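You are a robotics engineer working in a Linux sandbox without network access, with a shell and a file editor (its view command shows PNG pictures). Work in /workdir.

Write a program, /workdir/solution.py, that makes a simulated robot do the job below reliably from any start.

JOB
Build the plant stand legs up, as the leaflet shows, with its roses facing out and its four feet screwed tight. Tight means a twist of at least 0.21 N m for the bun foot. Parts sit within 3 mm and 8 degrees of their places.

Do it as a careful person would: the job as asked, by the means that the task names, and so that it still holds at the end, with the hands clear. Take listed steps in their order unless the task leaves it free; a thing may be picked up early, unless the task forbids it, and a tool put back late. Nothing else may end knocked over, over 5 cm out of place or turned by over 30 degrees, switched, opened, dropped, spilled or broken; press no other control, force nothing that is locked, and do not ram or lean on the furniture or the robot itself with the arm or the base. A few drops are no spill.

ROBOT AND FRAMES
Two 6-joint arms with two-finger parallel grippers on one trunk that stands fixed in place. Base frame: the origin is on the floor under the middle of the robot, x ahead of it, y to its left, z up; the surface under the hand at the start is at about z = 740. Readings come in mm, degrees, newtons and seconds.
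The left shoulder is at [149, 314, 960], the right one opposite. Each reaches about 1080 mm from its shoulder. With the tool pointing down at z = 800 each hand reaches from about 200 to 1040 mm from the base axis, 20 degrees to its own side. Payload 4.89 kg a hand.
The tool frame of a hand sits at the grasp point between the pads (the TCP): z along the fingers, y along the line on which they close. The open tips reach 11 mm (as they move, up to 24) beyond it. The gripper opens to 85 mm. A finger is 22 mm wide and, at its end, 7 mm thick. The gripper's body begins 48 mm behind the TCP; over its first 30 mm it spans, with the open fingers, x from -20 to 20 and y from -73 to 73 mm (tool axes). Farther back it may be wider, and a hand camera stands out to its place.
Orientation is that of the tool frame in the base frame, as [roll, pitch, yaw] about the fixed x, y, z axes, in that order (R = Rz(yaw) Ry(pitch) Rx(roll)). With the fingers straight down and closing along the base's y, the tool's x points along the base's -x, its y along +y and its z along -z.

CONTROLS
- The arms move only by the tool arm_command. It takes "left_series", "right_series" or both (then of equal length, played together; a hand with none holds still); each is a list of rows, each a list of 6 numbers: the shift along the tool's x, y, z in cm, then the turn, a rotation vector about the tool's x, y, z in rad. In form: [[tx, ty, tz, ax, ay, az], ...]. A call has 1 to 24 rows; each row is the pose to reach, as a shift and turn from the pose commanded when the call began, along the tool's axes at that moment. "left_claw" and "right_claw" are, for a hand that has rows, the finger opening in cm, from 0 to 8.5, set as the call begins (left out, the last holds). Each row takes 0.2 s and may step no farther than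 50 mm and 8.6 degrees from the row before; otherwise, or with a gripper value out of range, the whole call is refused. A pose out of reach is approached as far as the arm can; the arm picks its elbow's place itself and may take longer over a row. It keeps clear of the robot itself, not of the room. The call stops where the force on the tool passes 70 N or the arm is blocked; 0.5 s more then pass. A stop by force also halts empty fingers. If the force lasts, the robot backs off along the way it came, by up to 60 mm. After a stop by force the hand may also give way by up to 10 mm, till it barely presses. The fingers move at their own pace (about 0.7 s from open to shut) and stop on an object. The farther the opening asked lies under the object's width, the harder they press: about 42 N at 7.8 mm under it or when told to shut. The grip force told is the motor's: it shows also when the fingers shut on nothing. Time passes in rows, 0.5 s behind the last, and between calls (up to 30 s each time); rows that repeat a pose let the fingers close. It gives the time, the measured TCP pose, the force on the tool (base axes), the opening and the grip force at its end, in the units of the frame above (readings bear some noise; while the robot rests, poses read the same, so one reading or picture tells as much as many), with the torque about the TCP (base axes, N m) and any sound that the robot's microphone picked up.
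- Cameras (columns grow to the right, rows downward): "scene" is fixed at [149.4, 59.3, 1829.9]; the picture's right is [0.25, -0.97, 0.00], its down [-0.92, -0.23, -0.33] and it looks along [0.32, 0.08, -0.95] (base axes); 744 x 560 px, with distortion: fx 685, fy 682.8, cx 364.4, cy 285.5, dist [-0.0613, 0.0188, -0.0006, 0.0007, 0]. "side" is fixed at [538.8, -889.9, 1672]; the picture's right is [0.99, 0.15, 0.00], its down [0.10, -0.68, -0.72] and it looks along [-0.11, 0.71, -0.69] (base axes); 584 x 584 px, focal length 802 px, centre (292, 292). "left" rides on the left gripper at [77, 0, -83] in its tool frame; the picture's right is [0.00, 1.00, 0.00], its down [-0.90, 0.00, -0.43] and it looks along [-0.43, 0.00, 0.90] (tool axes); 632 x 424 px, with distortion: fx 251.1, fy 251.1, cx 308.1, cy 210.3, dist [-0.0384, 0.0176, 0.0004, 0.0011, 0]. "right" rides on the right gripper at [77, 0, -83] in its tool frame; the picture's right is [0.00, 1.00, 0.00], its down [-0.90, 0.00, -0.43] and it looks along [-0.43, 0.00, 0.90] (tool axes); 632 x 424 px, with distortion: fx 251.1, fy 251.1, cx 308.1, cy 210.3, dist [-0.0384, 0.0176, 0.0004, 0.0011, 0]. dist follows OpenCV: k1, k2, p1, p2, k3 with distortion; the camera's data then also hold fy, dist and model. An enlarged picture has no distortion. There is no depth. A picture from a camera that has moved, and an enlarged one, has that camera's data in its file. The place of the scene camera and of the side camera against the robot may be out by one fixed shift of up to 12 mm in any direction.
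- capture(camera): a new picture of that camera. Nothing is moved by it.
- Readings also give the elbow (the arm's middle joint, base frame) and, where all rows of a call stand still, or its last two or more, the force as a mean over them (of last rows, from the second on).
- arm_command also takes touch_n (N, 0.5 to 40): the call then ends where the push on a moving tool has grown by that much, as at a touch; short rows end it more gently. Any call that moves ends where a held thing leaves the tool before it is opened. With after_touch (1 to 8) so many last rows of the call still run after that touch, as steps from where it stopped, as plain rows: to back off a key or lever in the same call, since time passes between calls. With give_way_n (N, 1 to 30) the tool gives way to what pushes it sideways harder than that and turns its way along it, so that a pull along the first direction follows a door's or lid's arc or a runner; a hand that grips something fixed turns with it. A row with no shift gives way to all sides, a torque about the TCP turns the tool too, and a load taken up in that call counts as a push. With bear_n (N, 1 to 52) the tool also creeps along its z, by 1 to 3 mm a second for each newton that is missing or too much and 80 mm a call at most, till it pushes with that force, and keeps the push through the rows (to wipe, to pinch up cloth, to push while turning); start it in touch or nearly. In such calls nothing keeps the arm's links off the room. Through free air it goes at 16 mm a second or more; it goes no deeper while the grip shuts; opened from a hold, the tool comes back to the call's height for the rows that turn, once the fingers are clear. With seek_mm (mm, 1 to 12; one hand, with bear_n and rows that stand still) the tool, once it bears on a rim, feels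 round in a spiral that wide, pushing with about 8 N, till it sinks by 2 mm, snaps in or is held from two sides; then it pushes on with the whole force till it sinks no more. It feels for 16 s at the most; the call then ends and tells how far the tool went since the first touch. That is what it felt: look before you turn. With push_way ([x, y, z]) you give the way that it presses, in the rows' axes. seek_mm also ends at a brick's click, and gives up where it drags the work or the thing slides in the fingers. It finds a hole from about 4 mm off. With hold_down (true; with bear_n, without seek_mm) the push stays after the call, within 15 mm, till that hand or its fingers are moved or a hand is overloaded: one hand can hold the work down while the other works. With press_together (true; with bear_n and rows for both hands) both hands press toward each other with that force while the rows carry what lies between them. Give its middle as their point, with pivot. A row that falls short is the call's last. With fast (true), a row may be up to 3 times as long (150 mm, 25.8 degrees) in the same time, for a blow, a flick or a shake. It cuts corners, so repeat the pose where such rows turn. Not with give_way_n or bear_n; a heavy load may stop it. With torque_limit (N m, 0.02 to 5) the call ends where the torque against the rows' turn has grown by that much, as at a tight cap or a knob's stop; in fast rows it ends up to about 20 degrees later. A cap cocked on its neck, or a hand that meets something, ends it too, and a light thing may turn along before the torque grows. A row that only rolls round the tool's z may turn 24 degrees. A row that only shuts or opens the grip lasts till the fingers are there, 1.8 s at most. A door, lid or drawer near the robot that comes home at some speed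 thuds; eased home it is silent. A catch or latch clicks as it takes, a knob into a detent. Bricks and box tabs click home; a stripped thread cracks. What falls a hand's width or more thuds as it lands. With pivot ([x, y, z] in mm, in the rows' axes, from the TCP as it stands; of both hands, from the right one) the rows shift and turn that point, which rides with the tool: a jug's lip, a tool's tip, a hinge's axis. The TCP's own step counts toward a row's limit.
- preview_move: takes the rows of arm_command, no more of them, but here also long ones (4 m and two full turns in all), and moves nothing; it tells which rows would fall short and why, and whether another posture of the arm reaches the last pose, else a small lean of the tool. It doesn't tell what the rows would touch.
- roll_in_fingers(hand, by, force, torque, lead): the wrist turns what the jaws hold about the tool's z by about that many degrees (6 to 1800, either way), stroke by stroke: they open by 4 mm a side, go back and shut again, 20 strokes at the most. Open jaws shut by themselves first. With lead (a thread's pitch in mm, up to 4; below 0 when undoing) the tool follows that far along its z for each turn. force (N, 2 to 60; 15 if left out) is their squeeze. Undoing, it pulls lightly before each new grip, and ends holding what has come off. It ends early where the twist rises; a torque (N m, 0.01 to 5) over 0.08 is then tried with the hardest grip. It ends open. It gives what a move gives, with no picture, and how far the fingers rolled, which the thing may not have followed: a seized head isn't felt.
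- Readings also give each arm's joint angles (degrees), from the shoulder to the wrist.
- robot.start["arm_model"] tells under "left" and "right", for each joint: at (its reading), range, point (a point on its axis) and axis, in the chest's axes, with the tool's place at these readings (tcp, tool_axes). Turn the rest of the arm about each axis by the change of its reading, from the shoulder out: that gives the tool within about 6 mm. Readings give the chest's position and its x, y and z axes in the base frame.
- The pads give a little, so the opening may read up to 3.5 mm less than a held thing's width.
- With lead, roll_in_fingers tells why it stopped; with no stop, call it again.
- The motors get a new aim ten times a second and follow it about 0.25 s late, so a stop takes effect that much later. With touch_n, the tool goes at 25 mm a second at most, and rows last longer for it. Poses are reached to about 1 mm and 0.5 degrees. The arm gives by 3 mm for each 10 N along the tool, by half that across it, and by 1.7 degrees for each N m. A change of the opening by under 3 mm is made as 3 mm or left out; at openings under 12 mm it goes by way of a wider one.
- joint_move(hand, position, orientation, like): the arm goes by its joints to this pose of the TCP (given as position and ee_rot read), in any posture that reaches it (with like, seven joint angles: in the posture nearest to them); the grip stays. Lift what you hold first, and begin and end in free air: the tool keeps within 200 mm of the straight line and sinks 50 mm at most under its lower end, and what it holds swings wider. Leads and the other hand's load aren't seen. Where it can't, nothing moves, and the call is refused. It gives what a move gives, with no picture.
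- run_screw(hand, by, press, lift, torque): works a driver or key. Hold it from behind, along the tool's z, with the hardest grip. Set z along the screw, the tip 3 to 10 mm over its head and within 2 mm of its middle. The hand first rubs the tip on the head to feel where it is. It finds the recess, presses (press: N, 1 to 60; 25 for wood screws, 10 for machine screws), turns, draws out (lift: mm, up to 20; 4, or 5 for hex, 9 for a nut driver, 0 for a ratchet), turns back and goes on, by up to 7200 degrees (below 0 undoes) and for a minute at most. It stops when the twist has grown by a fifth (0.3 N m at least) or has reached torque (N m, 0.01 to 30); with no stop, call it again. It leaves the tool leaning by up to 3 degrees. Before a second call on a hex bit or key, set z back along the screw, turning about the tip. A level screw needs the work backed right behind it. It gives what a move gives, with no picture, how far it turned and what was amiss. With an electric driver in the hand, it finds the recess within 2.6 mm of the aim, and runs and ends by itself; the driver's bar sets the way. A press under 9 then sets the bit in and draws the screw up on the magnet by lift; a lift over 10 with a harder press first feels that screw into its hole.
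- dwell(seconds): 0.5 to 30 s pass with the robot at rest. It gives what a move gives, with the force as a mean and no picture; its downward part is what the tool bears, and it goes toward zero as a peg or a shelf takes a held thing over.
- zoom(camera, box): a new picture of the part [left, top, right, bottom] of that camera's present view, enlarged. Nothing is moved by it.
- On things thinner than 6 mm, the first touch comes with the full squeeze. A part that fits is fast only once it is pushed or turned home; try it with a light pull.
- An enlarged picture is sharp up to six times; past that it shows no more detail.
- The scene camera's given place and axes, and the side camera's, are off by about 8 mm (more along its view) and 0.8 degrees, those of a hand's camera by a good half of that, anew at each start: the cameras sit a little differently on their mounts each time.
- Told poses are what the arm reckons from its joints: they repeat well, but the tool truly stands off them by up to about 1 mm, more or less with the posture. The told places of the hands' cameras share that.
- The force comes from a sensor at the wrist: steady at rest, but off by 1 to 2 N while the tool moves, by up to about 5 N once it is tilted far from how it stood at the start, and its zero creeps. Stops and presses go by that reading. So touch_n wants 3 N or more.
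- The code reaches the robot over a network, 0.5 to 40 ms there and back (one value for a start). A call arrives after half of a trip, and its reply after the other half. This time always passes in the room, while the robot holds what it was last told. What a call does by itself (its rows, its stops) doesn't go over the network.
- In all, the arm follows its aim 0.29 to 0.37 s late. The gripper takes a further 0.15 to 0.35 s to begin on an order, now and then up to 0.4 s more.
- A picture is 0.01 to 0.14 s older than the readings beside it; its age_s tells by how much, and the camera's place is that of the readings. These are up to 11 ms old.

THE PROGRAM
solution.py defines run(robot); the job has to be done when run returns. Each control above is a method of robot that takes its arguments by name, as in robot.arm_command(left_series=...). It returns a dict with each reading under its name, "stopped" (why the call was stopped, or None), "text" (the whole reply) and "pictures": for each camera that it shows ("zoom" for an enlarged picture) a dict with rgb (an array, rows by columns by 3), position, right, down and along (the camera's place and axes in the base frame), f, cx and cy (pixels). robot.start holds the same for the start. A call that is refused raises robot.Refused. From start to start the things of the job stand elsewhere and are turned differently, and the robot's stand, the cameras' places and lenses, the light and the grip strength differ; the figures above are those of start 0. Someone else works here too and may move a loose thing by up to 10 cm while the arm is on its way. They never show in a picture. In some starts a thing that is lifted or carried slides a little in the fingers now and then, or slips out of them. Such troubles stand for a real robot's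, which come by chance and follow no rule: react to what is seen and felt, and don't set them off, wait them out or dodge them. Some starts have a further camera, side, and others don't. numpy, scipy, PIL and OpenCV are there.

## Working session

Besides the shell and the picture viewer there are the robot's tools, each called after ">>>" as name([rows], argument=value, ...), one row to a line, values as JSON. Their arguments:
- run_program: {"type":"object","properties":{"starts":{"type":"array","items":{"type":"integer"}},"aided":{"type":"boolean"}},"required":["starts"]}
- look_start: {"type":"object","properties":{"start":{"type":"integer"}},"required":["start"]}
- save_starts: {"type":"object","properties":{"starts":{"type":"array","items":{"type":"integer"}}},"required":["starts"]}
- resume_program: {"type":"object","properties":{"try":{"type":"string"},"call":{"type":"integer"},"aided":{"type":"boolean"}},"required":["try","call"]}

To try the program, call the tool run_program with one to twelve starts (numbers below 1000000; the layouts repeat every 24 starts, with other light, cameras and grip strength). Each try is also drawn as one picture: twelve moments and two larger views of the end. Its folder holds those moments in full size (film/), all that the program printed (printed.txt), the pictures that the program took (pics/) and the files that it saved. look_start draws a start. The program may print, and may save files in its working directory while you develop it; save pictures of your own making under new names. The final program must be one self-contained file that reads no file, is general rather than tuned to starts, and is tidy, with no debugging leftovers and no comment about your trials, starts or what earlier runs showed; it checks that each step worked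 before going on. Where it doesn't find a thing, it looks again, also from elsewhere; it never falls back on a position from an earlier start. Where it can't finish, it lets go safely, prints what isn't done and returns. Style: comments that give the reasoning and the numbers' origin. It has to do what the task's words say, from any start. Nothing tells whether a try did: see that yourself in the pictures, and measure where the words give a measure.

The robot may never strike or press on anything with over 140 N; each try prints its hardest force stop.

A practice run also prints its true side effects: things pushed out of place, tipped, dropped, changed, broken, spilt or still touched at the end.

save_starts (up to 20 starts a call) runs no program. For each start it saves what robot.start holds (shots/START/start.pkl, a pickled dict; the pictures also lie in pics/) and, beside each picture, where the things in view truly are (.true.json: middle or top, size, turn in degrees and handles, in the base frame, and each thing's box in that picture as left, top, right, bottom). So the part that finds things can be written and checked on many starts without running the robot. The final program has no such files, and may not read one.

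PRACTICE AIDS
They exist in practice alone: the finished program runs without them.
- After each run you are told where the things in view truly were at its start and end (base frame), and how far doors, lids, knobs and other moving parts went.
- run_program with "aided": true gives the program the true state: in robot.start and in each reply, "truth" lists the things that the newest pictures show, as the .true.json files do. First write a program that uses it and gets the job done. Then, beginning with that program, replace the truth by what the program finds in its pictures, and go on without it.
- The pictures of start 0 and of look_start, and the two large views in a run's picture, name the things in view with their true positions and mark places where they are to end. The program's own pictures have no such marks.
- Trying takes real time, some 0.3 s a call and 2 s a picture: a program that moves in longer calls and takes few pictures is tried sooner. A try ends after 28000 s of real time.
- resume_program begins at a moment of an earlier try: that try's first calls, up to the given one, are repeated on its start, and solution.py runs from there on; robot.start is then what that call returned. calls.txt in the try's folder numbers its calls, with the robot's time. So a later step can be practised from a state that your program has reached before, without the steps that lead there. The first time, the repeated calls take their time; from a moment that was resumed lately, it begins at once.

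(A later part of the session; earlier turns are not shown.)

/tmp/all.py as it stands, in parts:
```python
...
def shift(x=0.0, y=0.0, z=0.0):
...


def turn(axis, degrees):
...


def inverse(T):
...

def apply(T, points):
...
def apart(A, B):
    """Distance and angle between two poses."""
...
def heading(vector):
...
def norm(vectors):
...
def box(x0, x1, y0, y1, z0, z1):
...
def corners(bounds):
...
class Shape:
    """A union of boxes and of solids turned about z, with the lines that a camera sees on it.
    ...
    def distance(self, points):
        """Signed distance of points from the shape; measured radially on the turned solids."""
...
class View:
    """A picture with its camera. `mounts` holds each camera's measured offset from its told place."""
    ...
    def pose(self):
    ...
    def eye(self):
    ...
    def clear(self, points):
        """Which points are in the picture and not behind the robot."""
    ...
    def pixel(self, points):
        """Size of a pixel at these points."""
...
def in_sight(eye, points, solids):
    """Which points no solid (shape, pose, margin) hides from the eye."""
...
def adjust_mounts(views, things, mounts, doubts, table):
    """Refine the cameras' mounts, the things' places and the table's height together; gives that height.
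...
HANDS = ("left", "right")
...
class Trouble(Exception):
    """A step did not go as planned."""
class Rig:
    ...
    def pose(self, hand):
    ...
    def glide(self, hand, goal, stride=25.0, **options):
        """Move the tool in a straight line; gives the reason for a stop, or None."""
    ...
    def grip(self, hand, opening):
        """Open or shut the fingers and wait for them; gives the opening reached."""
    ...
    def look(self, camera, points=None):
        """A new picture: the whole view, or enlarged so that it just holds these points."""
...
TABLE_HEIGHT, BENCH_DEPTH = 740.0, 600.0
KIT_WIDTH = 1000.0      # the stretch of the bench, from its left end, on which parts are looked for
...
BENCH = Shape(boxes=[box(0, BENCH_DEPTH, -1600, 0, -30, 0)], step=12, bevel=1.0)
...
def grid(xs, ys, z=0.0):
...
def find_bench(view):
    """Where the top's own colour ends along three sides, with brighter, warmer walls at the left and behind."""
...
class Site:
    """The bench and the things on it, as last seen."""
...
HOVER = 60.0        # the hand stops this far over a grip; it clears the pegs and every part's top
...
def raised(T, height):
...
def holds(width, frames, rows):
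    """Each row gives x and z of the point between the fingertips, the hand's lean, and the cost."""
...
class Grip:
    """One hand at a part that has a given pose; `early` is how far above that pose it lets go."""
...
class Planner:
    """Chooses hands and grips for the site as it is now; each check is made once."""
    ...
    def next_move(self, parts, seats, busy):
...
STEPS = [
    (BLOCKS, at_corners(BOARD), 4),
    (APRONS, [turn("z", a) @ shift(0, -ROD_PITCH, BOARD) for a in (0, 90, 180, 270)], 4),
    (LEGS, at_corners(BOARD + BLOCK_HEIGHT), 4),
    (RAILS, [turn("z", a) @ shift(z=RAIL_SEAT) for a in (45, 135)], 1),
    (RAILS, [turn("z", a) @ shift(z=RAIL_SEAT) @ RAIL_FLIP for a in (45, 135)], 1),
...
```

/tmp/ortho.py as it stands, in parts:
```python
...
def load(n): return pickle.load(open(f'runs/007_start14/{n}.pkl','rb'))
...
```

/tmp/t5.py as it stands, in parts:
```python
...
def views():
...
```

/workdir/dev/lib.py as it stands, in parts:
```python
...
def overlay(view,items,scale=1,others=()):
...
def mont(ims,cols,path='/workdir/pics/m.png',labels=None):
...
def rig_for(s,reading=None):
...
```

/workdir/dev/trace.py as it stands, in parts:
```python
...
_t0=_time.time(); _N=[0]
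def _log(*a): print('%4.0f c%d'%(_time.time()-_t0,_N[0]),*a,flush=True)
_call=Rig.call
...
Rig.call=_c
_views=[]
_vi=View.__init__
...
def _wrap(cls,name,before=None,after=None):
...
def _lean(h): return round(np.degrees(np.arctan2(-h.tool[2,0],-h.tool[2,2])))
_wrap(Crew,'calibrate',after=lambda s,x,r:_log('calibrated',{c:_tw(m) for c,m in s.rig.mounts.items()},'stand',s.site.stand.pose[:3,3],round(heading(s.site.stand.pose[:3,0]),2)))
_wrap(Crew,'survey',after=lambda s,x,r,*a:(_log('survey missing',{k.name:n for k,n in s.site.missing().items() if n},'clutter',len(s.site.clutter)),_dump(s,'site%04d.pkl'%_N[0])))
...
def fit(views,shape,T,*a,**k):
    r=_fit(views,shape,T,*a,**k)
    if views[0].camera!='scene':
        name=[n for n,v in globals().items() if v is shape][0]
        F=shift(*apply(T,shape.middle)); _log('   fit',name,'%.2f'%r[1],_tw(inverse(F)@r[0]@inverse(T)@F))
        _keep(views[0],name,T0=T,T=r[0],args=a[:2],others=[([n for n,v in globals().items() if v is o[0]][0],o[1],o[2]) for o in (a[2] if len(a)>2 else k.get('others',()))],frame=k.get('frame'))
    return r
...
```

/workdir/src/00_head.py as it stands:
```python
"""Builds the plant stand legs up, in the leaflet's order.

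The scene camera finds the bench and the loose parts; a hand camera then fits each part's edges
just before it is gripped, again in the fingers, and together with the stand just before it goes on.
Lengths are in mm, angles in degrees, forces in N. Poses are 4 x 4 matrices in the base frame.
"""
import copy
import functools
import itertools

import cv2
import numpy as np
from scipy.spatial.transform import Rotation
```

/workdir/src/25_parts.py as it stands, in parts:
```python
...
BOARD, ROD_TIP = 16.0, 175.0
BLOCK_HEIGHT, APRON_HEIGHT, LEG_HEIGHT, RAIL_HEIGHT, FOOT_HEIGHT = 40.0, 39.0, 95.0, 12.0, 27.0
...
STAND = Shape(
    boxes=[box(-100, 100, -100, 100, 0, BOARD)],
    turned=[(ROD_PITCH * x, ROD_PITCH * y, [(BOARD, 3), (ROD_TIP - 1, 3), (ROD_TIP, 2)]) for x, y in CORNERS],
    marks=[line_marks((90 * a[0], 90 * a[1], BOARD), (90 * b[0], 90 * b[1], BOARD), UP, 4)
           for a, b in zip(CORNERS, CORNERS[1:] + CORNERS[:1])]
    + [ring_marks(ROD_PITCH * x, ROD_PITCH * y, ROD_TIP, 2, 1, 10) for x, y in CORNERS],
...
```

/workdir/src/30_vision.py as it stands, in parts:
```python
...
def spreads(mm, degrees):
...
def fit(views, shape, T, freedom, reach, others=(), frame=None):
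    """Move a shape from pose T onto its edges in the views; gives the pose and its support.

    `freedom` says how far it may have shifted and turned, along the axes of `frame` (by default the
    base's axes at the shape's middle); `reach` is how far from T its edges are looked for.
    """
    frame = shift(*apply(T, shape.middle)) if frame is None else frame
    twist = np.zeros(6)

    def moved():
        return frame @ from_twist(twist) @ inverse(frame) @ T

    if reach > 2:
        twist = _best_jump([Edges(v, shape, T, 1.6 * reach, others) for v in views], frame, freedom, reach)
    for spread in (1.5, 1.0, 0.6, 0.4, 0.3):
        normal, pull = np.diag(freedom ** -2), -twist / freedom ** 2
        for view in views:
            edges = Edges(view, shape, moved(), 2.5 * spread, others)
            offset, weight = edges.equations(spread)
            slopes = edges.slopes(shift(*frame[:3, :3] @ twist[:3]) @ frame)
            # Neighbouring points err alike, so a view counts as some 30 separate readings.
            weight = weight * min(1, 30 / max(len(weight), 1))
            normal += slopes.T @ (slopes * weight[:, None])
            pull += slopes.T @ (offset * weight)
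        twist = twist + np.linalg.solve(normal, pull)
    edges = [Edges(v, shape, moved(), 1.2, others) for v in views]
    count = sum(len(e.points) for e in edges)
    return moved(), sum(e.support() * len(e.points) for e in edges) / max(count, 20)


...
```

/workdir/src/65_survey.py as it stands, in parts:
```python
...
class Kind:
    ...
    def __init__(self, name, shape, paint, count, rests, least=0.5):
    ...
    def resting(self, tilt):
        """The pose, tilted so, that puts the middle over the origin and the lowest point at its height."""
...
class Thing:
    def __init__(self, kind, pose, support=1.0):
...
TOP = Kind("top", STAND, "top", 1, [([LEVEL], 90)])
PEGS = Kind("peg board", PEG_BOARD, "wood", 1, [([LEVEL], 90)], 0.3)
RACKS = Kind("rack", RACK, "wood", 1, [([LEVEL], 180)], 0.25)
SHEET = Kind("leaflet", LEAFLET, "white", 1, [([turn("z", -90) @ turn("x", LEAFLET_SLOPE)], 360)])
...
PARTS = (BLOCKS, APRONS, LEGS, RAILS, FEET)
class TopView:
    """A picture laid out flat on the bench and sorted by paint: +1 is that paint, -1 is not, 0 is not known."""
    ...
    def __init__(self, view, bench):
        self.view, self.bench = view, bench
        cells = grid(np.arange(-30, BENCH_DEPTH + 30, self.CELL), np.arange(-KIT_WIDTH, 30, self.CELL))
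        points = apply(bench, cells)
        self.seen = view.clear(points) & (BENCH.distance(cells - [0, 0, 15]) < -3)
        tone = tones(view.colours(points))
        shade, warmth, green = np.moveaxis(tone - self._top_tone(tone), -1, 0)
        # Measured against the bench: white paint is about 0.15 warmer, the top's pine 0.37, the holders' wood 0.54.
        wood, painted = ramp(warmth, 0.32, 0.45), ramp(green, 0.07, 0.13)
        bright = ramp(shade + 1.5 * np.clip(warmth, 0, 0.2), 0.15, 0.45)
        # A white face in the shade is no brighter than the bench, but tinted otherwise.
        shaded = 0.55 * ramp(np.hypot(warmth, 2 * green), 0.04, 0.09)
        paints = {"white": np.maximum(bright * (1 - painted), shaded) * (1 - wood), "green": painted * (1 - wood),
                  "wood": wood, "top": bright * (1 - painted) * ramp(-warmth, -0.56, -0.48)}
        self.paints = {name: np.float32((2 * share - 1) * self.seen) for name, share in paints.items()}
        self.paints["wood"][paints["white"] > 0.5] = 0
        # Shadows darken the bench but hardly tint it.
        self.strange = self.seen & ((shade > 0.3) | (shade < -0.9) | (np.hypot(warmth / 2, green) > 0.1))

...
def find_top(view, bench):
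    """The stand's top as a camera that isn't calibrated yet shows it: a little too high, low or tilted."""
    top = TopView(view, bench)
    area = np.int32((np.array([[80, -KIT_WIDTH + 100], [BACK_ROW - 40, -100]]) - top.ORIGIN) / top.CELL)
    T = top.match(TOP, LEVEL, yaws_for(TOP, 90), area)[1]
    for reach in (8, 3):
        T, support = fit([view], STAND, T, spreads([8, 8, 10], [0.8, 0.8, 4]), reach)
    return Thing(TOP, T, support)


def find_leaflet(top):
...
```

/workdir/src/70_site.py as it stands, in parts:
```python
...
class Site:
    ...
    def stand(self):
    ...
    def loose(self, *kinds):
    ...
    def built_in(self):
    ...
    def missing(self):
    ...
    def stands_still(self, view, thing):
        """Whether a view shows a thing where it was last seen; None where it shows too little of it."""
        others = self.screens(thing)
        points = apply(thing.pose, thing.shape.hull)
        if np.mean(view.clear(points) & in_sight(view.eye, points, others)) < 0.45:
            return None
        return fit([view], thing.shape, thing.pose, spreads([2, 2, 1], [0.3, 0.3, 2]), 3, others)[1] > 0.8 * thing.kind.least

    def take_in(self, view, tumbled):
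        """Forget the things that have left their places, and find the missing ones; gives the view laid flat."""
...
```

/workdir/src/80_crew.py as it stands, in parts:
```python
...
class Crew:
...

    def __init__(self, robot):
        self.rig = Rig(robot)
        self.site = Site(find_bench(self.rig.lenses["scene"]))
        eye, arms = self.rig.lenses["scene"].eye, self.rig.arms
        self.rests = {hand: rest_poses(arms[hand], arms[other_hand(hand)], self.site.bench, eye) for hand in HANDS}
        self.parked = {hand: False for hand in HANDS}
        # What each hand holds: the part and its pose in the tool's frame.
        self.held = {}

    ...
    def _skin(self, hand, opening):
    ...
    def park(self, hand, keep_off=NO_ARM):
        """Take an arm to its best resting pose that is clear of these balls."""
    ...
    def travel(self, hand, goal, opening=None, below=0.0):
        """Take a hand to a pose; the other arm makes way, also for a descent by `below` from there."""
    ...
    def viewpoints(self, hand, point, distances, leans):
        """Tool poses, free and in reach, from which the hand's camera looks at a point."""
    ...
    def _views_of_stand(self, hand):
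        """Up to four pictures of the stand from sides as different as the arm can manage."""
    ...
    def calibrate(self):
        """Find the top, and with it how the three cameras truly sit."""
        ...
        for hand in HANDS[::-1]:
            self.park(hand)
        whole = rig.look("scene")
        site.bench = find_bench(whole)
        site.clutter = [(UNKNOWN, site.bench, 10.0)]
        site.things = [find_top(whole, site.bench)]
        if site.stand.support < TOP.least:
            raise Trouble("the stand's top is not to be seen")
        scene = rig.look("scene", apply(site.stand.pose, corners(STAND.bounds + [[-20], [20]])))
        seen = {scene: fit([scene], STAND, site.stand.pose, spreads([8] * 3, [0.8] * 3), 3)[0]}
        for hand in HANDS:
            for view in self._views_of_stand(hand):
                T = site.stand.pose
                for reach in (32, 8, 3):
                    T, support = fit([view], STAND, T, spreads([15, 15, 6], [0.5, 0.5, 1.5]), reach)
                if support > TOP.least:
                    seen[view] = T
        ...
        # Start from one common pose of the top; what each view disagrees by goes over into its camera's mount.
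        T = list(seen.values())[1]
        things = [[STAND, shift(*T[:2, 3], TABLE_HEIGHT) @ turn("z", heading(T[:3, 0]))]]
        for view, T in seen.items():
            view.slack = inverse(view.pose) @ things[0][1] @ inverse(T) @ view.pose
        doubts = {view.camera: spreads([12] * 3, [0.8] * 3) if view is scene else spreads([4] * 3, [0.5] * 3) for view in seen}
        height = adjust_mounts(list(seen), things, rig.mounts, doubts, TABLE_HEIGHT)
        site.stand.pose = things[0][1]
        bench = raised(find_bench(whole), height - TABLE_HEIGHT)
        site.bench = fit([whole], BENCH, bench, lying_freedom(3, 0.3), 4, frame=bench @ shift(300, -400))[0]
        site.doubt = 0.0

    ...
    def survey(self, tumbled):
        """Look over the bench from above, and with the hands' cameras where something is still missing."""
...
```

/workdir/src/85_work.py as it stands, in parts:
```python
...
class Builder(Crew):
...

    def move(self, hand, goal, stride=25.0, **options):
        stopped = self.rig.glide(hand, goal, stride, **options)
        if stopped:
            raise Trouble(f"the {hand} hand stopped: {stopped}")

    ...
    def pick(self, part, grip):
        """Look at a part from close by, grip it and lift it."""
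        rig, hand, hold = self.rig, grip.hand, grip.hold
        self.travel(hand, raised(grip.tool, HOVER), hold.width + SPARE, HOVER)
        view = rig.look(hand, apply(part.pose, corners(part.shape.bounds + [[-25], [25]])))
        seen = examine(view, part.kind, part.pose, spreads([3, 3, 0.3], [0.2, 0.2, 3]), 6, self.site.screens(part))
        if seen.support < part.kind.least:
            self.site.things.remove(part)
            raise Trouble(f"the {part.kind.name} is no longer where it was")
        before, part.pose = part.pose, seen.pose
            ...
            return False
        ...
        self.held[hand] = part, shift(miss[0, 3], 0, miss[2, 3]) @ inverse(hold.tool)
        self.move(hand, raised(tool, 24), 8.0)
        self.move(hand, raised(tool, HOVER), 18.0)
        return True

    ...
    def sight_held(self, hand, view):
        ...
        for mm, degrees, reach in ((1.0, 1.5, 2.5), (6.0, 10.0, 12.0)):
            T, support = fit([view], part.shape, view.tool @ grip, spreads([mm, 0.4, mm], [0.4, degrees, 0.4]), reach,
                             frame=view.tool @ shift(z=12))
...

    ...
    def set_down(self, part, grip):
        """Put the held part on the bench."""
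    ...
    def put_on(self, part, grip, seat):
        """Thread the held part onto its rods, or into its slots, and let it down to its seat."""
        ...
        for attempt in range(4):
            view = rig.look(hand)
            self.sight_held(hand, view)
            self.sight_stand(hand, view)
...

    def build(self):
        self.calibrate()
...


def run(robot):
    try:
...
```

>>> run_program(starts=[5])

```text
start 5: the program ran to its end; ended at 68 s after 35 calls; force stops 0; side effects: none; picture: runs/011_start5/film.png
truly, at the start (base frame, mm): stand top middle [702.0, 240.0, 828.0], turned -88.0 degrees; corner block middle [503.0, 253.0, 760.0], turned -82.0 degrees; rose apron middle [491.0, 37.0, 760.0], turned 80.0 degrees; turned leg middle [705.0, 380.0, 787.0], turned -171.0 degrees; corner block middle [624.0, 451.0, 760.0], turned 17.0 degrees; rose apron middle [640.0, 60.0, 766.0], turned -100.0 degrees; turned leg middle [517.0, 475.0, 787.0], turned -51.0 degrees; corner block middle [562.0, 390.0, 760.0], turned 32.0 degrees; rose apron middle [708.0, 48.0, 766.0], turned -100.0 degrees; turned leg middle [714.0, 475.0, 796.0], turned 165.0 degrees; corner block middle [505.0, 323.0, 760.0], turned -73.0 degrees; rose apron middle [777.0, 35.0, 766.0], turned -100.0 degrees; turned leg middle [881.0, 521.0, 787.0], turned -90.0 degrees; cross rail middle [727.0, -68.0, 746.0], turned 4.0 degrees; cross rail middle [729.0, -152.0, 746.0], turned -9.0 degrees; bun foot middle [744.0, 595.0, 753.0], turned 155.0 degrees
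truly, at the end (base frame, mm): stand top middle [702.0, 240.0, 828.0], turned -88.0 degrees; corner block middle [554.0, 242.0, 760.0], turned -108.0 degrees; rose apron middle [491.0, 37.0, 760.0], turned 80.0 degrees; turned leg middle [705.0, 380.0, 787.0], turned -171.0 degrees; corner block middle [624.0, 451.0, 760.0], turned 17.0 degrees; rose apron middle [640.0, 60.0, 766.0], turned -100.0 degrees; turned leg middle [517.0, 475.0, 787.0], turned -51.0 degrees; corner block middle [562.0, 390.0, 760.0], turned 32.0 degrees; rose apron middle [708.0, 48.0, 766.0], turned -100.0 degrees; turned leg middle [714.0, 475.0, 796.0], turned 165.0 degrees; corner block middle [505.0, 323.0, 760.0], turned -73.0 degrees; rose apron middle [777.0, 35.0, 766.0], turned -100.0 degrees; turned leg middle [881.0, 521.0, 787.0], turned -90.0 degrees; cross rail middle [727.0, -68.0, 746.0], turned 4.0 degrees; cross rail middle [729.0, -152.0, 746.0], turned -9.0 degrees; bun foot middle [744.0, 595.0, 753.0], turned 155.0 degrees
  19 c13    fit STAND 0.75 [ 8.86 -4.68 -7.17 -0.29 -0.46 -0.72]
  19 c13    fit STAND 0.94 [ 0.05 -0.4  -2.03 -0.43 -0.16 -0.39]
  19 c13    fit STAND 0.94 [-0.    0.14 -0.12 -0.12  0.    0.02]
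  19 c13    fit STAND 0.85 [ 4.   -3.94 -9.93  0.04 -0.26 -0.74]
  19 c13    fit STAND 0.89 [-0.05  0.06 -0.99 -0.3  -0.29 -0.14]
  20 c13    fit STAND 0.89 [-0.02  0.01 -0.02 -0.02 -0.03  0.  ]
  20 c13    fit STAND 0.46 [ -0.23 -11.51  -5.95  -0.01   0.15  -0.14]
  20 c13    fit STAND 0.88 [ 0.02  1.93 -4.43 -0.24  0.08 -0.88]
  20 c13    fit STAND 0.88 [-0.03  0.01  0.02 -0.03 -0.01 -0.04]
  20 c13    fit STAND 0.36 [ 12.05 -15.78   2.99   0.08  -0.05  -0.04]
  20 c13    fit STAND 0.45 [-1.48  0.16  1.24  0.07 -0.11 -0.51]
  20 c13    fit STAND 0.45 [ 0.08  0.01 -0.65  0.12 -0.04 -0.39]
  33 c22    fit STAND 0.56 [ 8.04 -0.96 -6.95  0.22  0.21 -0.34]
  33 c22    fit STAND 0.76 [ 0.05  2.28 -3.23 -0.75 -0.12 -0.39]
  34 c22    fit STAND 0.72 [ 0.51  0.78 -0.27 -0.18 -0.02  0.03]
  34 c22    fit STAND 0.64 [ 12.43  -2.94 -11.48  -0.15  -0.05  -0.33]
  34 c22    fit STAND 0.77 [ 0.07  1.21 -0.63 -0.39 -0.07 -0.33]
  34 c22    fit STAND 0.82 [ 0.1   0.14  0.62 -0.28  0.16 -0.04]
  34 c22    fit STAND 0.61 [ 8.47 -8.21  2.44 -0.18 -0.   -0.55]
  34 c22    fit STAND 0.57 [ 1.63  0.46 -1.44 -0.16 -0.19 -0.15]
  34 c22    fit STAND 0.54 [ 1.01  0.28 -0.87 -0.18 -0.04  0.  ]
  35 c22    fit STAND 0.78 [ 13.29 -12.44  -6.7   -0.39   0.19  -0.5 ]
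  35 c22    fit STAND 0.85 [ 0.94 -0.06 -0.9  -0.23 -0.11 -0.22]
  35 c22    fit STAND 0.85 [ 0.15  0.02 -0.14 -0.03 -0.02 -0.02]
  37 c22 calibrated {'left': array([-0.4 ,  4.39,  1.94, -0.04, -0.25, -0.59]), 'right': array([ 2.67, -8.78, -7.01, -0.29,  0.08, -0.02]), 'scene': array([-0.2 ,  4.75,  6.48, -0.43, -0.18,  0.7 ])} stand [700.65 239.07 740.24] 2.23
  50 c33 survey missing {} clutter 4
  52 c33 PICK corner block [502. 252. 760.] left lean -20 cost 0.6
  56 c35    fit BLOCK 0.01 [ 5.73  0.83  0.02 -0.    0.01  0.78]
  56 c35 pick TROUBLE the corner block is no longer where it was
Not done: the corner block is no longer where it was
  56 c35 end cpu 20
```

```bash
cd /workdir && cat >> dev/lib.py <<'E'
def load_view(f):
    d=pickle.load(open(f,'rb')); raw=dict(d['raw']); raw['rgb']=cv2.imdecode(d['jpg'],1); h,w=raw['rgb'].shape[:2]
    raw['open']=np.unpackbits(raw['open'])[:h*w].reshape(h,w); v=View(d['camera'],raw,d['mounts']); v.tool=d['tool']; v.d=d
    if 'others' in d: v.others=[(globals()[n],T,m) for n,T,m in d['others']]
    return v
def load_site(f):
    d=pickle.load(open(f,'rb')); s=int(f.split('start')[1].split('/')[0].split('_')[0]); rig=rig_for(s,d['reading']); rig.mounts.update(d['mounts'])
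    site=Site(d['bench']); site.doubt=0; site.seen=d['seen']; site.clutter=[(Shape(hidden=b),T,m) for b,T,m in d['clutter']]
    K={k.name:k for k in (TOP,PEGS,RACKS,SHEET)+PARTS}
    for n,T,seat,sup in d['things']: t=Thing(K[n],T,sup); t.seat=seat; site.things.append(t)
    return rig,site
def show(files,cols=3,scale=1,path='/workdir/pics/m.png'):
    """fit files; those of one picture are drawn together"""
    by={}
    for f in files: by.setdefault(f.rsplit('_',1)[0],[]).append(f)
    ims=[]
    for k,fs in by.items():
        vs=[load_view(f) for f in fs]; ims.append(overlay(vs[0],[(globals()[f.rsplit('_',1)[1][:-4].split('.')[0]],v.d['T']) for f,v in zip(fs,vs) if 'T' in v.d],scale))
    mont(ims,cols,path,labels=[k.split('/')[-1] for k in by])
E
cat > dev/show.py <<'E'
import sys; sys.path.insert(0,'/workdir/dev')
from lib import *
run=glob.glob(f'/workdir/runs/{sys.argv[1]}*')[0]
files=[f for a in sys.argv[2:] if not a.startswith('x') for f in sorted(glob.glob(f'{run}/v{a.zfill(4) if a.isdigit() else a}*.pkl')) if 'mosaic' not in f]
sc=[float(a[1:]) for a in sys.argv[2:] if a.startswith('x')] or [1]
show(files,max(1,int(3/sc[0]+.01)),sc[0])
E
python3 dev/show.py 011 '00[012]' x0.75; ls runs/011*; head -c 1500 runs/011*/calls.txt
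```

```text
calls.txt
film
film.png
pics
printed.txt
site0033.pkl
solution.py
v0007_STAND.pkl
v0009_STAND.pkl
v0011_STAND.pkl
v0013_STAND.pkl
v0016_STAND.pkl
v0018_STAND.pkl
v0020_STAND.pkl
v0022_STAND.pkl
v0033_mosaic.pkl
v0035_BLOCK.pkl
1 5.3 s arm_command
2 7.7 s arm_command
3 7.7 s capture
4 9.4 s zoom
5 15.0 s arm_command
6 16.8 s arm_command
7 16.9 s zoom
8 19.8 s arm_command
9 19.8 s zoom
10 23.7 s arm_command
11 23.8 s zoom
12 27.5 s arm_command
13 27.5 s zoom
14 36.4 s arm_command
15 40.8 s arm_command
16 40.8 s zoom
17 43.4 s arm_command
18 43.4 s zoom
19 45.5 s arm_command
20 45.6 s zoom
21 47.9 s arm_command
22 47.9 s zoom
23 53.2 s arm_command
24 57.5 s arm_command
25 57.5 s zoom
26 57.6 s zoom
27 57.7 s zoom
28 57.8 s zoom
29 57.9 s zoom
30 57.9 s zoom
31 58.0 s zoom
32 58.1 s zoom
33 58.1 s zoom
34 67.7 s arm_command
35 67.8 s zoom
```

View /workdir/pics/m.png

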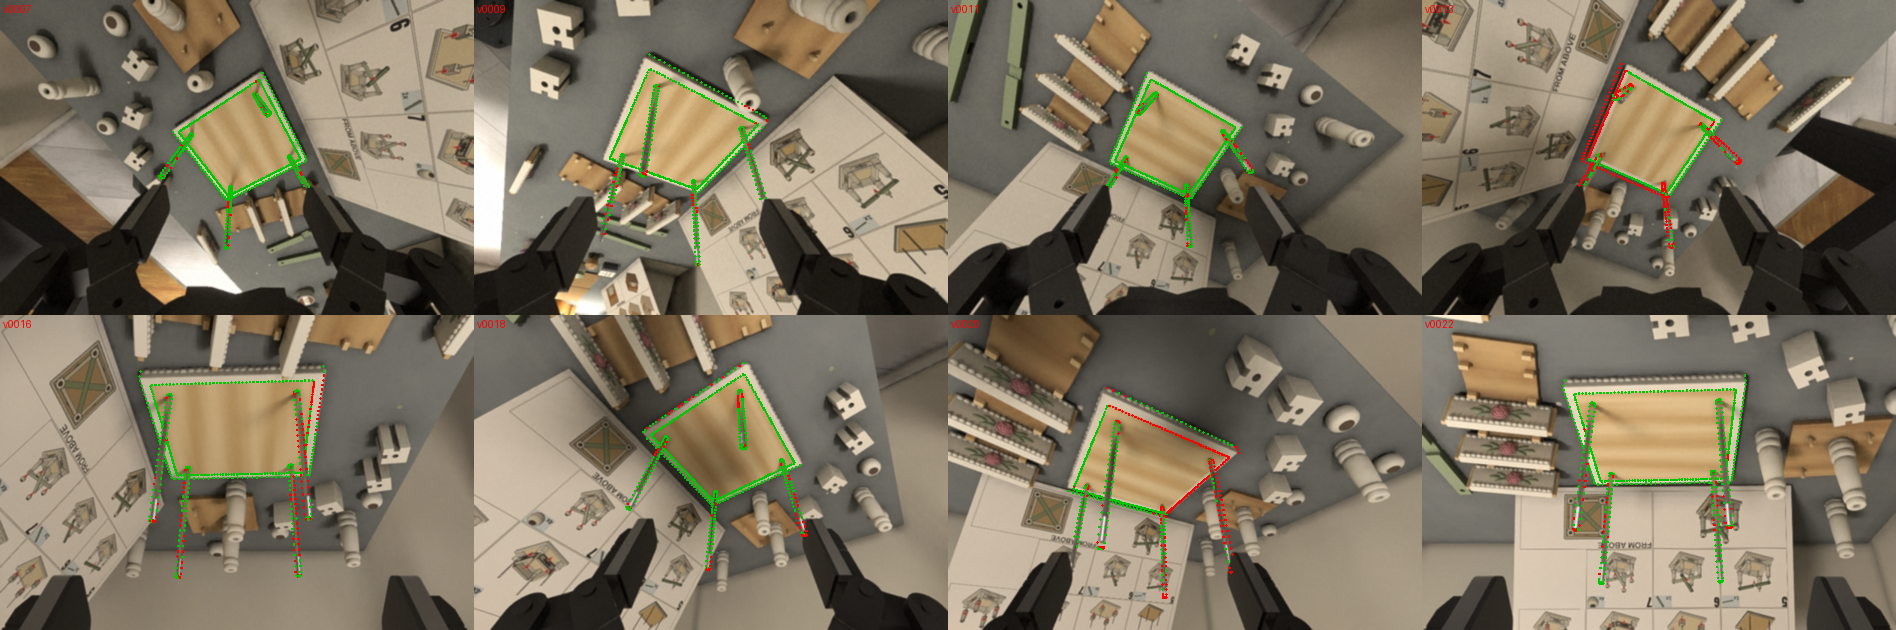

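```bash
cd /workdir && python3 - <<'E'
p='/workdir/src/30_vision.py'; s=open(p).read()
s=s.replace('''    for spread in (1.5, 1.0, 0.6, 0.4, 0.3):
        normal, pull = np.diag(freedom ** -2), -twist / freedom ** 2''','''    for spread in [s for s in (4.0, 3.0, 2.2) if s < reach / 3] + [1.5, 1.0, 0.6, 0.4, 0.3]:
        normal, pull = np.diag(freedom ** -2), -twist / freedom ** 2''')
open(p,'w').write(s)
E
cat > /tmp/t12.py <<'E'
import sys; sys.path.insert(0,'/workdir/dev')
from lib import *
fs=sorted(glob.glob('runs/011*/v00[012]*STAND.pkl')); vs=[load_view(f) for f in fs]
rs=np.random.default_rng(0)
for v in vs:
    out=[]
    for k in range(8):
        T=shift(*np.r_[702,240,740]+np.r_[rs.normal(0,12,2).clip(-25,25),0])@turn('z',2+rs.normal(0,.8))
        for reach in (32,10,4): T,s=fit([v],STAND,T,spreads([15,15,4],[.5,.5,1.5]),reach)
        out.append(s)
    print(v.camera,np.array(out),T[:3,3])
E
time python3 /tmp/t12.py
```

```text
left [0.93 0.93 0.93 0.93 0.93 0.93 0.93 0.93] [705.45 242.33 740.32]
left [0.89 0.89 0.89 0.89 0.89 0.89 0.89 0.89] [700.4  244.27 738.71]
left [0.88 0.88 0.88 0.88 0.88 0.88 0.88 0.88] [695.02 238.59 739.29]
left [0.84 0.85 0.84 0.85 0.85 0.85 0.84 0.85] [700.62 233.41 739.27]
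right [0.78 0.78 0.78 0.78 0.78 0.78 0.78 0.78] [703.75 248.   740.5 ]
right [0.82 0.82 0.82 0.82 0.81 0.82 0.82 0.82] [708.11 245.68 738.21]
right [0.83 0.83 0.62 0.6  0.83 0.83 0.83 0.83] [710.29 241.12 742.18]
right [0.86 0.86 0.86 0.85 0.86 0.86 0.86 0.86] [709.93 235.08 741.86]
real	0m31.634s
user	0m49.537s
sys	0m0.641s
```

```bash
cd /workdir && python3 - <<'E'
p='/workdir/src/80_crew.py'; s=open(p).read()
a=s.index('        scene = rig.look("scene", apply(site.stand.pose'); b=s.index('        bench = raised(find_bench(whole)')
s=s[:a]+'''        views = [rig.look("scene", apply(site.stand.pose, corners(STAND.bounds + [[-20], [20]])))]
        views += [view for hand in HANDS for view in self._views_of_stand(hand)]
        height = TABLE_HEIGHT
        # The second round starts from the first one's mounts, and so takes in views that were fitted amiss.
        for reaches, least in (((32, 10, 4), 0.7), ((6,), 0.55)):
            seen = {}
            for view in views:
                T, view.slack = site.stand.pose, np.eye(4)
                for reach in reaches:
                    T, support = fit([view], STAND, T, spreads([15, 15, 8 if view is views[0] else 4], [0.5, 0.5, 1.5]), reach)
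                if support > least:
                    seen[view] = T
            by_hand = [T for view, T in seen.items() if view.camera in HANDS]
            if len(by_hand) < 2:
                raise Trouble("the hands' cameras don't find the stand's top")
            # Start from one common pose of the top; what a view disagrees by goes over into its camera's mount.
            things = [[STAND, shift(*np.mean(by_hand, 0)[:2, 3], height) @ turn("z", heading(by_hand[0][:3, 0]))]]
            for view, T in seen.items():
                view.slack = inverse(view.pose) @ things[0][1] @ inverse(T) @ view.pose
            doubts = {view.camera: spreads([4 if view.camera in HANDS else 12] * 3, [0.6] * 3) for view in seen}
            height = adjust_mounts(list(seen), things, rig.mounts, doubts, height)
            site.stand.pose = things[0][1]
'''+s[b:]
s+='''        if any(site.missing()[kind] for kind in PARTS):
            self.search()

    def search(self):
        """Look for missing parts with the hands' cameras, first where the scene camera doesn't see."""
        site, clutter = self.site, self.site.clutter
        cells = grid(np.array([130.0, 300.0, 470.0]), np.arange(-880.0, 0, 190)).reshape(-1, 3)
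        unseen = cv2.blur(np.float32(~site.seen), (130, 130))[tuple(np.int32((cells[:, :2] - TopView.ORIGIN) / TopView.CELL).T)]
        points = apply(site.bench, cells[np.argsort(-np.round(unseen, 1), kind="stable")])
        # A missing part may stand anywhere, so keep over the height of a leg.
        site.clutter = clutter + [(Shape(hidden=[box(0, BENCH_DEPTH, -KIT_WIDTH, 0, 0, LEG_HEIGHT + 10)]), site.bench, 5.0)]
        try:
            for point in [site.stand.pose[:3, 3], *points]:
                if not any(site.missing()[kind] for kind in PARTS):
                    break
                options = [(hand, T) for hand in HANDS for T in self.viewpoints(hand, point, (340, 430), (-15, 5, 25))]
                if options:
                    hand, T = min(options, key=lambda o: norm((o[1] @ self.rig.seats[o[0]])[:2, 3] - point[:2])
                                  + 60 * self.parked[o[0]] + 0.3 * apart(o[1], self.rig.pose(o[0]))[1])
                    self.travel(hand, T)
                    site.seen |= site.take_in(self.rig.look(hand), True).seen
        finally:
            site.clutter = clutter
'''
open(p,'w').write(s)

p='/workdir/src/65_survey.py'; s=open(p).read()
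s=s.replace('''        T, support = fit([view], STAND, T, spreads([8, 8, 10], [0.8, 0.8, 4]), reach)
    return Thing(TOP, T, support)
''','''        T, support = fit([view], STAND, T, spreads([8, 8, 10], [0.8, 0.8, 4]), reach)
    ray = view.eye - T[:3, 3]
    return Thing(TOP, shift(*T[:3, 3] + ray * (bench[2, 3] - T[2, 3]) / ray[2]) @ turn("z", heading(T[:3, 0])), support)
''').replace('''"""The stand's top as a camera that isn't calibrated yet shows it: a little too high, low or tilted."""''','''"""The stand's top; a camera that isn't calibrated yet shows it a little too high, low or tilted."""''')
s=s.replace('''        self.seen = view.clear(points) & (BENCH.distance(cells - [0, 0, 15]) < -3)''','''        self.seen = view.clear(points) & (view.pixel(points) < 2.3) & (BENCH.distance(cells - [0, 0, 15]) < -3)''')
open(p,'w').write(s)
p='/workdir/src/70_site.py'; s=open(p).read()
s=s.replace('''        if np.mean(view.clear(points) & in_sight(view.eye, points, others)) < 0.45:''','''        if view.pixel(thing.middle) > 1.5 or np.mean(view.clear(points) & in_sight(view.eye, points, others)) < 0.6:''')
open(p,'w').write(s)

p='/workdir/src/85_work.py'; s=open(p).read()
s=s.replace('''        view = rig.look(hand, apply(part.pose, corners(part.shape.bounds + [[-25], [25]])))
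''','''        view = rig.look(hand)
''')
s=s.replace('spreads([mm, 0.4, mm], [0.4, degrees, 0.4])','spreads([mm, 1.0, mm], [0.4, degrees, 0.4])')
a=s.index('    def build(self):'); b=s.index('def run(')
s=s[:a]+'''    def recover(self):
        """Lift the hands clear, look over the bench anew, and put down what is still held."""
        rig, site = self.rig, self.site
        for hand in HANDS:
            if hand in self.held and rig.grip(hand, 0) < self.holds[hand].width - 7:
                site.things.remove(self.held.pop(hand)[0])
            if not self.parked[hand]:
                lowest = apply(rig.pose(hand), self._skin(hand, None))[:, 2].min()
                near = norm(rig.pose(hand)[:2, 3] - site.stand.pose[:2, 3]) < 170
                rise = site.bench[2, 3] + (ROD_TIP + 25 if near else HOVER) - lowest
                if rise > 0:
                    rig.glide(hand, raised(rig.pose(hand), rise), 12.0)
        self.survey(True)
        for hand, (part, _) in list(self.held.items()):
            tilts = [part.kind.resting(T) for T in (self.origin[hand],)]
            plan = Planner(rig, site).set_down(part, [Grip(hand, self.holds[hand], part.pose, 0.0)], tilts, lambda pose: 0.0)
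            if not plan:
                raise Trouble(f"there is no room to put the {part.kind.name} down")
            self.set_down(part, plan[2])

    def advance(self, kind, seats):
        """Make one move toward filling one of these seats."""
        site = self.site
        if not site.loose(kind):
            raise Trouble(f"a {kind.name} is not to be found")
        busy = next((hand for hand in HANDS if not self.parked[hand]), None)
        plan = Planner(self.rig, site).next_move(site.loose(kind), seats, busy)
        if not plan:
            raise Trouble(f"no hand can get at a {kind.name}")
        part, pick, put, seat = plan
        if self.pick(part, pick):
            if seat is None:
                self.set_down(part, put)
            else:
                self.put_on(part, put, seat)

    def next_step(self):
        """The first of the leaflet's steps that isn't finished: its kind of part and its free seats."""
        for kind, seats, count in STEPS:
            taken = [part.seat for part in self.site.built_in() if part.kind is kind]
            if sum(any(T is seat for seat in seats) for T in taken) < count:
                # The second rail goes across the first.
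                return kind, [seat for seat in seats if not any(T[:3, 0] @ seat[:3, 0] > 0.9 for T in taken)]
        return None

    def build(self):
        self.calibrate()
        self.survey(False)
        troubles, upset = 0, False
        while step := self.next_step():
            try:
                if upset:
                    self.recover()
                upset = False
                self.advance(*step)
            except Trouble as trouble:
                print(trouble)
                troubles, upset = troubles + 1, True
                if troubles > 3:
                    raise
        for hand in HANDS:
            self.park(hand)


'''+s[b:]
s=s.replace('''        self.move(hand, raised(tool, 24), 8.0)
''','''        self.holds[hand], self.origin[hand] = hold, part.pose
        self.move(hand, raised(tool, 24), 8.0)
''').replace('''    def move(self, hand''','''    def __init__(self, robot):
        super().__init__(robot)
        self.holds, self.origin = {}, {}

    def move(self, hand''')
open(p,'w').write(s)
p='/workdir/src/00_head.py'; s=open(p).read()
s=s.replace('''import Rotation
''','''import Rotation

cv2.setNumThreads(1)
''')
open(p,'w').write(s)
p='/workdir/dev/trace.py'; s=open(p).read()
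s=s.replace("        F=shift(*apply(T,shape.middle)); _log(","        F=shift(*apply(T,shape.middle))\n        if not _quiet[0]: _log(")
s=s.replace("_views=[]","_quiet=[0]").replace("_wrap(Crew,'calibrate',after=lambda s,x,r:_log(","_wrap(Crew,'calibrate',before=lambda s:_quiet.__setitem__(0,1),after=lambda s,x,r:_quiet.__setitem__(0,0) or _log(")
s=s.replace("def _log(*a): print(","_LOG=open('log.txt','w')\ndef print(*a,**k): import builtins; builtins.print(*a,file=_LOG,flush=True)\ndef _log(*a): print(")
open(p,'w').write(s)
E
python3 dev/build.py dev/trace.py
```

```text
2061 lines
```

>>> run_program(starts=[5])

```text
start 5: the program ran to its end; ended at 312 s after 185 calls; force stops 0; side effects: stand block is still touched; picture: runs/012_start5/film.png
truly, at the start (base frame, mm): stand top middle [702.0, 240.0, 828.0], turned -88.0 degrees; corner block middle [503.0, 253.0, 760.0], turned -82.0 degrees; rose apron middle [491.0, 37.0, 760.0], turned 80.0 degrees; turned leg middle [705.0, 380.0, 787.0], turned -171.0 degrees; corner block middle [624.0, 451.0, 760.0], turned 17.0 degrees; rose apron middle [640.0, 60.0, 766.0], turned -100.0 degrees; turned leg middle [517.0, 475.0, 787.0], turned -51.0 degrees; corner block middle [562.0, 390.0, 760.0], turned 32.0 degrees; rose apron middle [708.0, 48.0, 766.0], turned -100.0 degrees; turned leg middle [714.0, 475.0, 796.0], turned 165.0 degrees; corner block middle [505.0, 323.0, 760.0], turned -73.0 degrees; rose apron middle [777.0, 35.0, 766.0], turned -100.0 degrees; turned leg middle [881.0, 521.0, 787.0], turned -90.0 degrees; cross rail middle [727.0, -68.0, 746.0], turned 4.0 degrees; cross rail middle [729.0, -152.0, 746.0], turned -9.0 degrees; bun foot middle [744.0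, 595.0, 753.0], turned 155.0 degrees
truly, at the end (base frame, mm): stand top middle [701.0, 240.0, 828.0], turned -88.0 degrees; corner block middle [627.0, 309.0, 776.0], turned -88.0 degrees; rose apron middle [491.0, 37.0, 760.0], turned 80.0 degrees; turned leg middle [705.0, 380.0, 787.0], turned -171.0 degrees; corner block middle [381.0, 506.0, 1119.0], turned 105.0 degrees; rose apron middle [640.0, 60.0, 766.0], turned -100.0 degrees; turned leg middle [517.0, 475.0, 787.0], turned -51.0 degrees; corner block middle [775.0, 171.0, 776.0], turned 92.0 degrees; rose apron middle [708.0, 48.0, 766.0], turned -100.0 degrees; turned leg middle [714.0, 475.0, 796.0], turned 165.0 degrees; corner block middle [770.0, 314.0, 776.0], turned -178.0 degrees; rose apron middle [777.0, 35.0, 766.0], turned -100.0 degrees; turned leg middle [881.0, 521.0, 787.0], turned -90.0 degrees; cross rail middle [727.0, -68.0, 746.0], turned 4.0 degrees; cross rail middle [729.0, -152.0, 746.0], turned -9.0 degrees; bun foot middle [744.0, 595.0, 753.0], turned 155.0 degrees
```

```bash
cd /workdir && cut -c1-230 runs/012*/log.txt; python3 dev/show.py 012 '0[01][4-9]' x0.75 2>&1 | tail -3
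```

```text
  40 c22 calibrated {'left': array([ 0.26,  4.07,  1.37, -0.12, -0.37, -0.47]), 'right': array([ 3.08, -8.53, -7.1 , -0.28,  0.01,  0.12]), 'scene': array([-1.05,  5.27,  6.42, -0.39, -0.12,  0.86])} stand [700.57 239.31 740.46] 2
  55 c33 survey missing {} clutter 4
  58 c33 PICK corner block [502. 253. 761.] left lean -20 cost 0.6
  62 c35    fit BLOCK 0.98 [-0.67  0.14  0.07  0.01 -0.01 -0.27]
  70 c43    fit BLOCK 0.96 [ 0.06  0.02  0.22  0.   -0.54  0.15]
  70 c43    fit STAND 0.91 [-0.24 -0.32  0.01 -0.03  0.    0.03]
mouth None -7.946101749892819 [-0.6 -0.6 -0.2]
  78 c53 STOP stopped in row 6 (left hand): the force on the tool changed by as much as was asked; the commanded pose now lies on the row's line, as far along as the tool got
down stopped in row 6 (left hand): the force on the tool changed by as much as was asked; the commanded pose now lies on the row's line, as far along as the tool got 135.85389825010725 [-0.6 -0.6  1. ]
  79 c54 STOP stopped in row 4 (left hand): the force on the tool changed by as much as was asked; the commanded pose now lies on the row's line, as far along as the tool got
seat stopped in row 4 (left hand): the force on the tool changed by as much as was asked; the commanded pose now lies on the row's line, as far along as the tool got 135.85389825010725 [-0.7 -0.6  0.6]
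  83 c57 PICK corner block [504. 323. 761.] left lean -20 cost 1.0
  87 c60    fit BLOCK 0.99 [-0.54 -0.51  0.13  0.02  0.01  0.39]
  99 c69    fit BLOCK 0.93 [-0.94 -0.22 -0.12  0.02 -1.04  0.14]
 100 c69    fit STAND 0.86 [-0.12  0.37  0.07 -0.03  0.01 -0.04]
mouth None -7.853272505134441 [-0.8 -0.3 -0.1]
 109 c79 STOP stopped in row 6 (left hand): the force on the tool changed by as much as was asked; the commanded pose now lies on the row's line, as far along as the tool got
down stopped in row 6 (left hand): the force on the tool changed by as much as was asked; the commanded pose now lies on the row's line, as far along as the tool got 135.3467274948655 [-1.   0.  -0.6]
seat None 0.4467274948655131 [-0.9 -0.2  2.4]
 138 c89 PICK corner block [561. 390. 761.] left lean -20 cost 0.7
 140 c91    fit BLOCK 0.98 [-0.89 -0.11  0.09  0.01 -0.01 -0.06]
 151 c99    fit BLOCK 0.93 [-0.02  0.25  0.18  0.25 -0.   -0.06]
 151 c99    fit STAND 0.88 [ 0.51  0.25 -0.01  0.01 -0.01  0.04]
mouth None -7.93018826702064 [ 0.1  0.2 -0.4]
 163 c109 STOP stopped in row 6 (left hand): the force on the tool changed by as much as was asked; the commanded pose now lies on the row's line, as far along as the tool got
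down stopped in row 6 (left hand): the force on the tool changed by as much as was asked; the commanded pose now lies on the row's line, as far along as the tool got 134.96981173297945 [ 0.3 -0.4 -1.3]
seat None 0.26981173297940586 [ 0.2 -0.2  1.8]
 191 c119 PICK corner block [624. 450. 761.] left lean -20 cost 1.0
 195 c122    fit BLOCK 0.96 [-0.84  0.32  0.13 -0.02 -0.   -0.3 ]
 204 c130    fit BLOCK 0.93 [-0.1   1.3  -0.41  0.09 -0.04 -0.16]
 204 c130    fit STAND 0.82 [-1.01 -0.22 -0.   -0.02 -0.01  0.  ]
 211 c139 STOP stopped in row 3 (left hand): the force on the tool changed by as much as was asked; the commanded pose now lies on the row's line, as far along as the tool got
mouth stopped in row 3 (left hand): the force on the tool changed by as much as was asked; the commanded pose now lies on the row's line, as far along as the tool got 4.578821742305081 [ 0.2 -0.3  1.5]
 212 c141    fit BLOCK 0.90 [-0.21  0.65 -2.53 -0.68  0.    0.11]
 212 c141    fit STAND 0.83 [-0.02 -0.37 -0.01 -0.02  0.01 -0.03]
 219 c150 STOP stopped in row 6 (left hand): the force on the tool changed by as much as was asked; the commanded pose now lies on the row's line, as far along as the tool got
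mouth stopped in row 6 (left hand): the force on the tool changed by as much as was asked; the commanded pose now lies on the row's line, as far along as the tool got 1.9810997970632798 [-0.1 -0.1  1.2]
 220 c152    fit BLOCK 0.91 [ 0.02 -0.21 -0.72 -0.18  0.03  0.08]
 220 c152    fit STAND 0.82 [-0.17  0.35  0.01 -0.02 -0.   -0.05]
 226 c161 STOP stopped in row 5 (left hand): the force on the tool changed by as much as was asked; the commanded pose now lies on the row's line, as far along as the tool got
mouth stopped in row 5 (left hand): the force on the tool changed by as much as was asked; the commanded pose now lies on the row's line, as far along as the tool got 1.2661341566158626 [0.1 0.1 1.4]
 228 c163    fit BLOCK 0.88 [ 0.05 -0.42 -0.39 -1.01 -0.01 -0.  ]
 228 c163    fit STAND 0.83 [ 0.14  0.05  0.01 -0.01 -0.01 -0.01]
 234 c172 STOP stopped in row 6 (left hand): the force on the tool changed by as much as was asked; the commanded pose now lies on the row's line, as far along as the tool got
mouth stopped in row 6 (left hand): the force on the tool changed by as much as was asked; the commanded pose now lies on the row's line, as far along as the tool got 0.5937931774265053 [ 0.  -0.6  1.3]
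the corner block doesn't go on
 246 c185 survey missing {} clutter 4
Traceback (most recent call last):
  File "solution.py", line 2059, in run
    try: _run(robot)
         ~~~~^^^^^^^
  File "solution.py", line 1991, in run
    Builder(robot).build()
    ~~~~~~~~~~~~~~~~~~~~^^
  File "solution.py", line 1977, in build
    self.recover()
    ~~~~~~~~~~~~^^
  File "solution.py", line 1937, in recover
    self.survey(True)
    ~~~~~~~~~~~^^^^^^
  File "solution.py", line 2039, in g
    if after: after(self,x,r,*a,**k)
              ~~~~~^^^^^^^^^^^^^^^^^
  File "solution.py", line 2045, in <lambda>
    _wrap(Crew,'survey',after=lambda s,x,r,*a:(_log('survey missing',{k.name:n for k,n in s.site.missing().items() if n},'clutter',len(s.site.clutter)),_dump(s,'site%04d.pkl'%_N[0])))
                                                                                                                                                        ~~~~~^^^^^^^^^^^^^^^^^^^^^^^^
  File "solution.py", line 2031, in _dump
    reading={k:v for k,v in b.rig.reading.items() if k!='pictures'},held={h:(s.things.index(p),g) for h,(p,g) in b.held.items()},parked=b.parked,n=_N[0]),open(name,'wb'))
                                                                             ~~~~~~~~~~~~~~^^^
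ValueError: <<run_path>.Thing object at 0x7f6d5bf8f890> is not in list

 246 c185 end cpu 34
```

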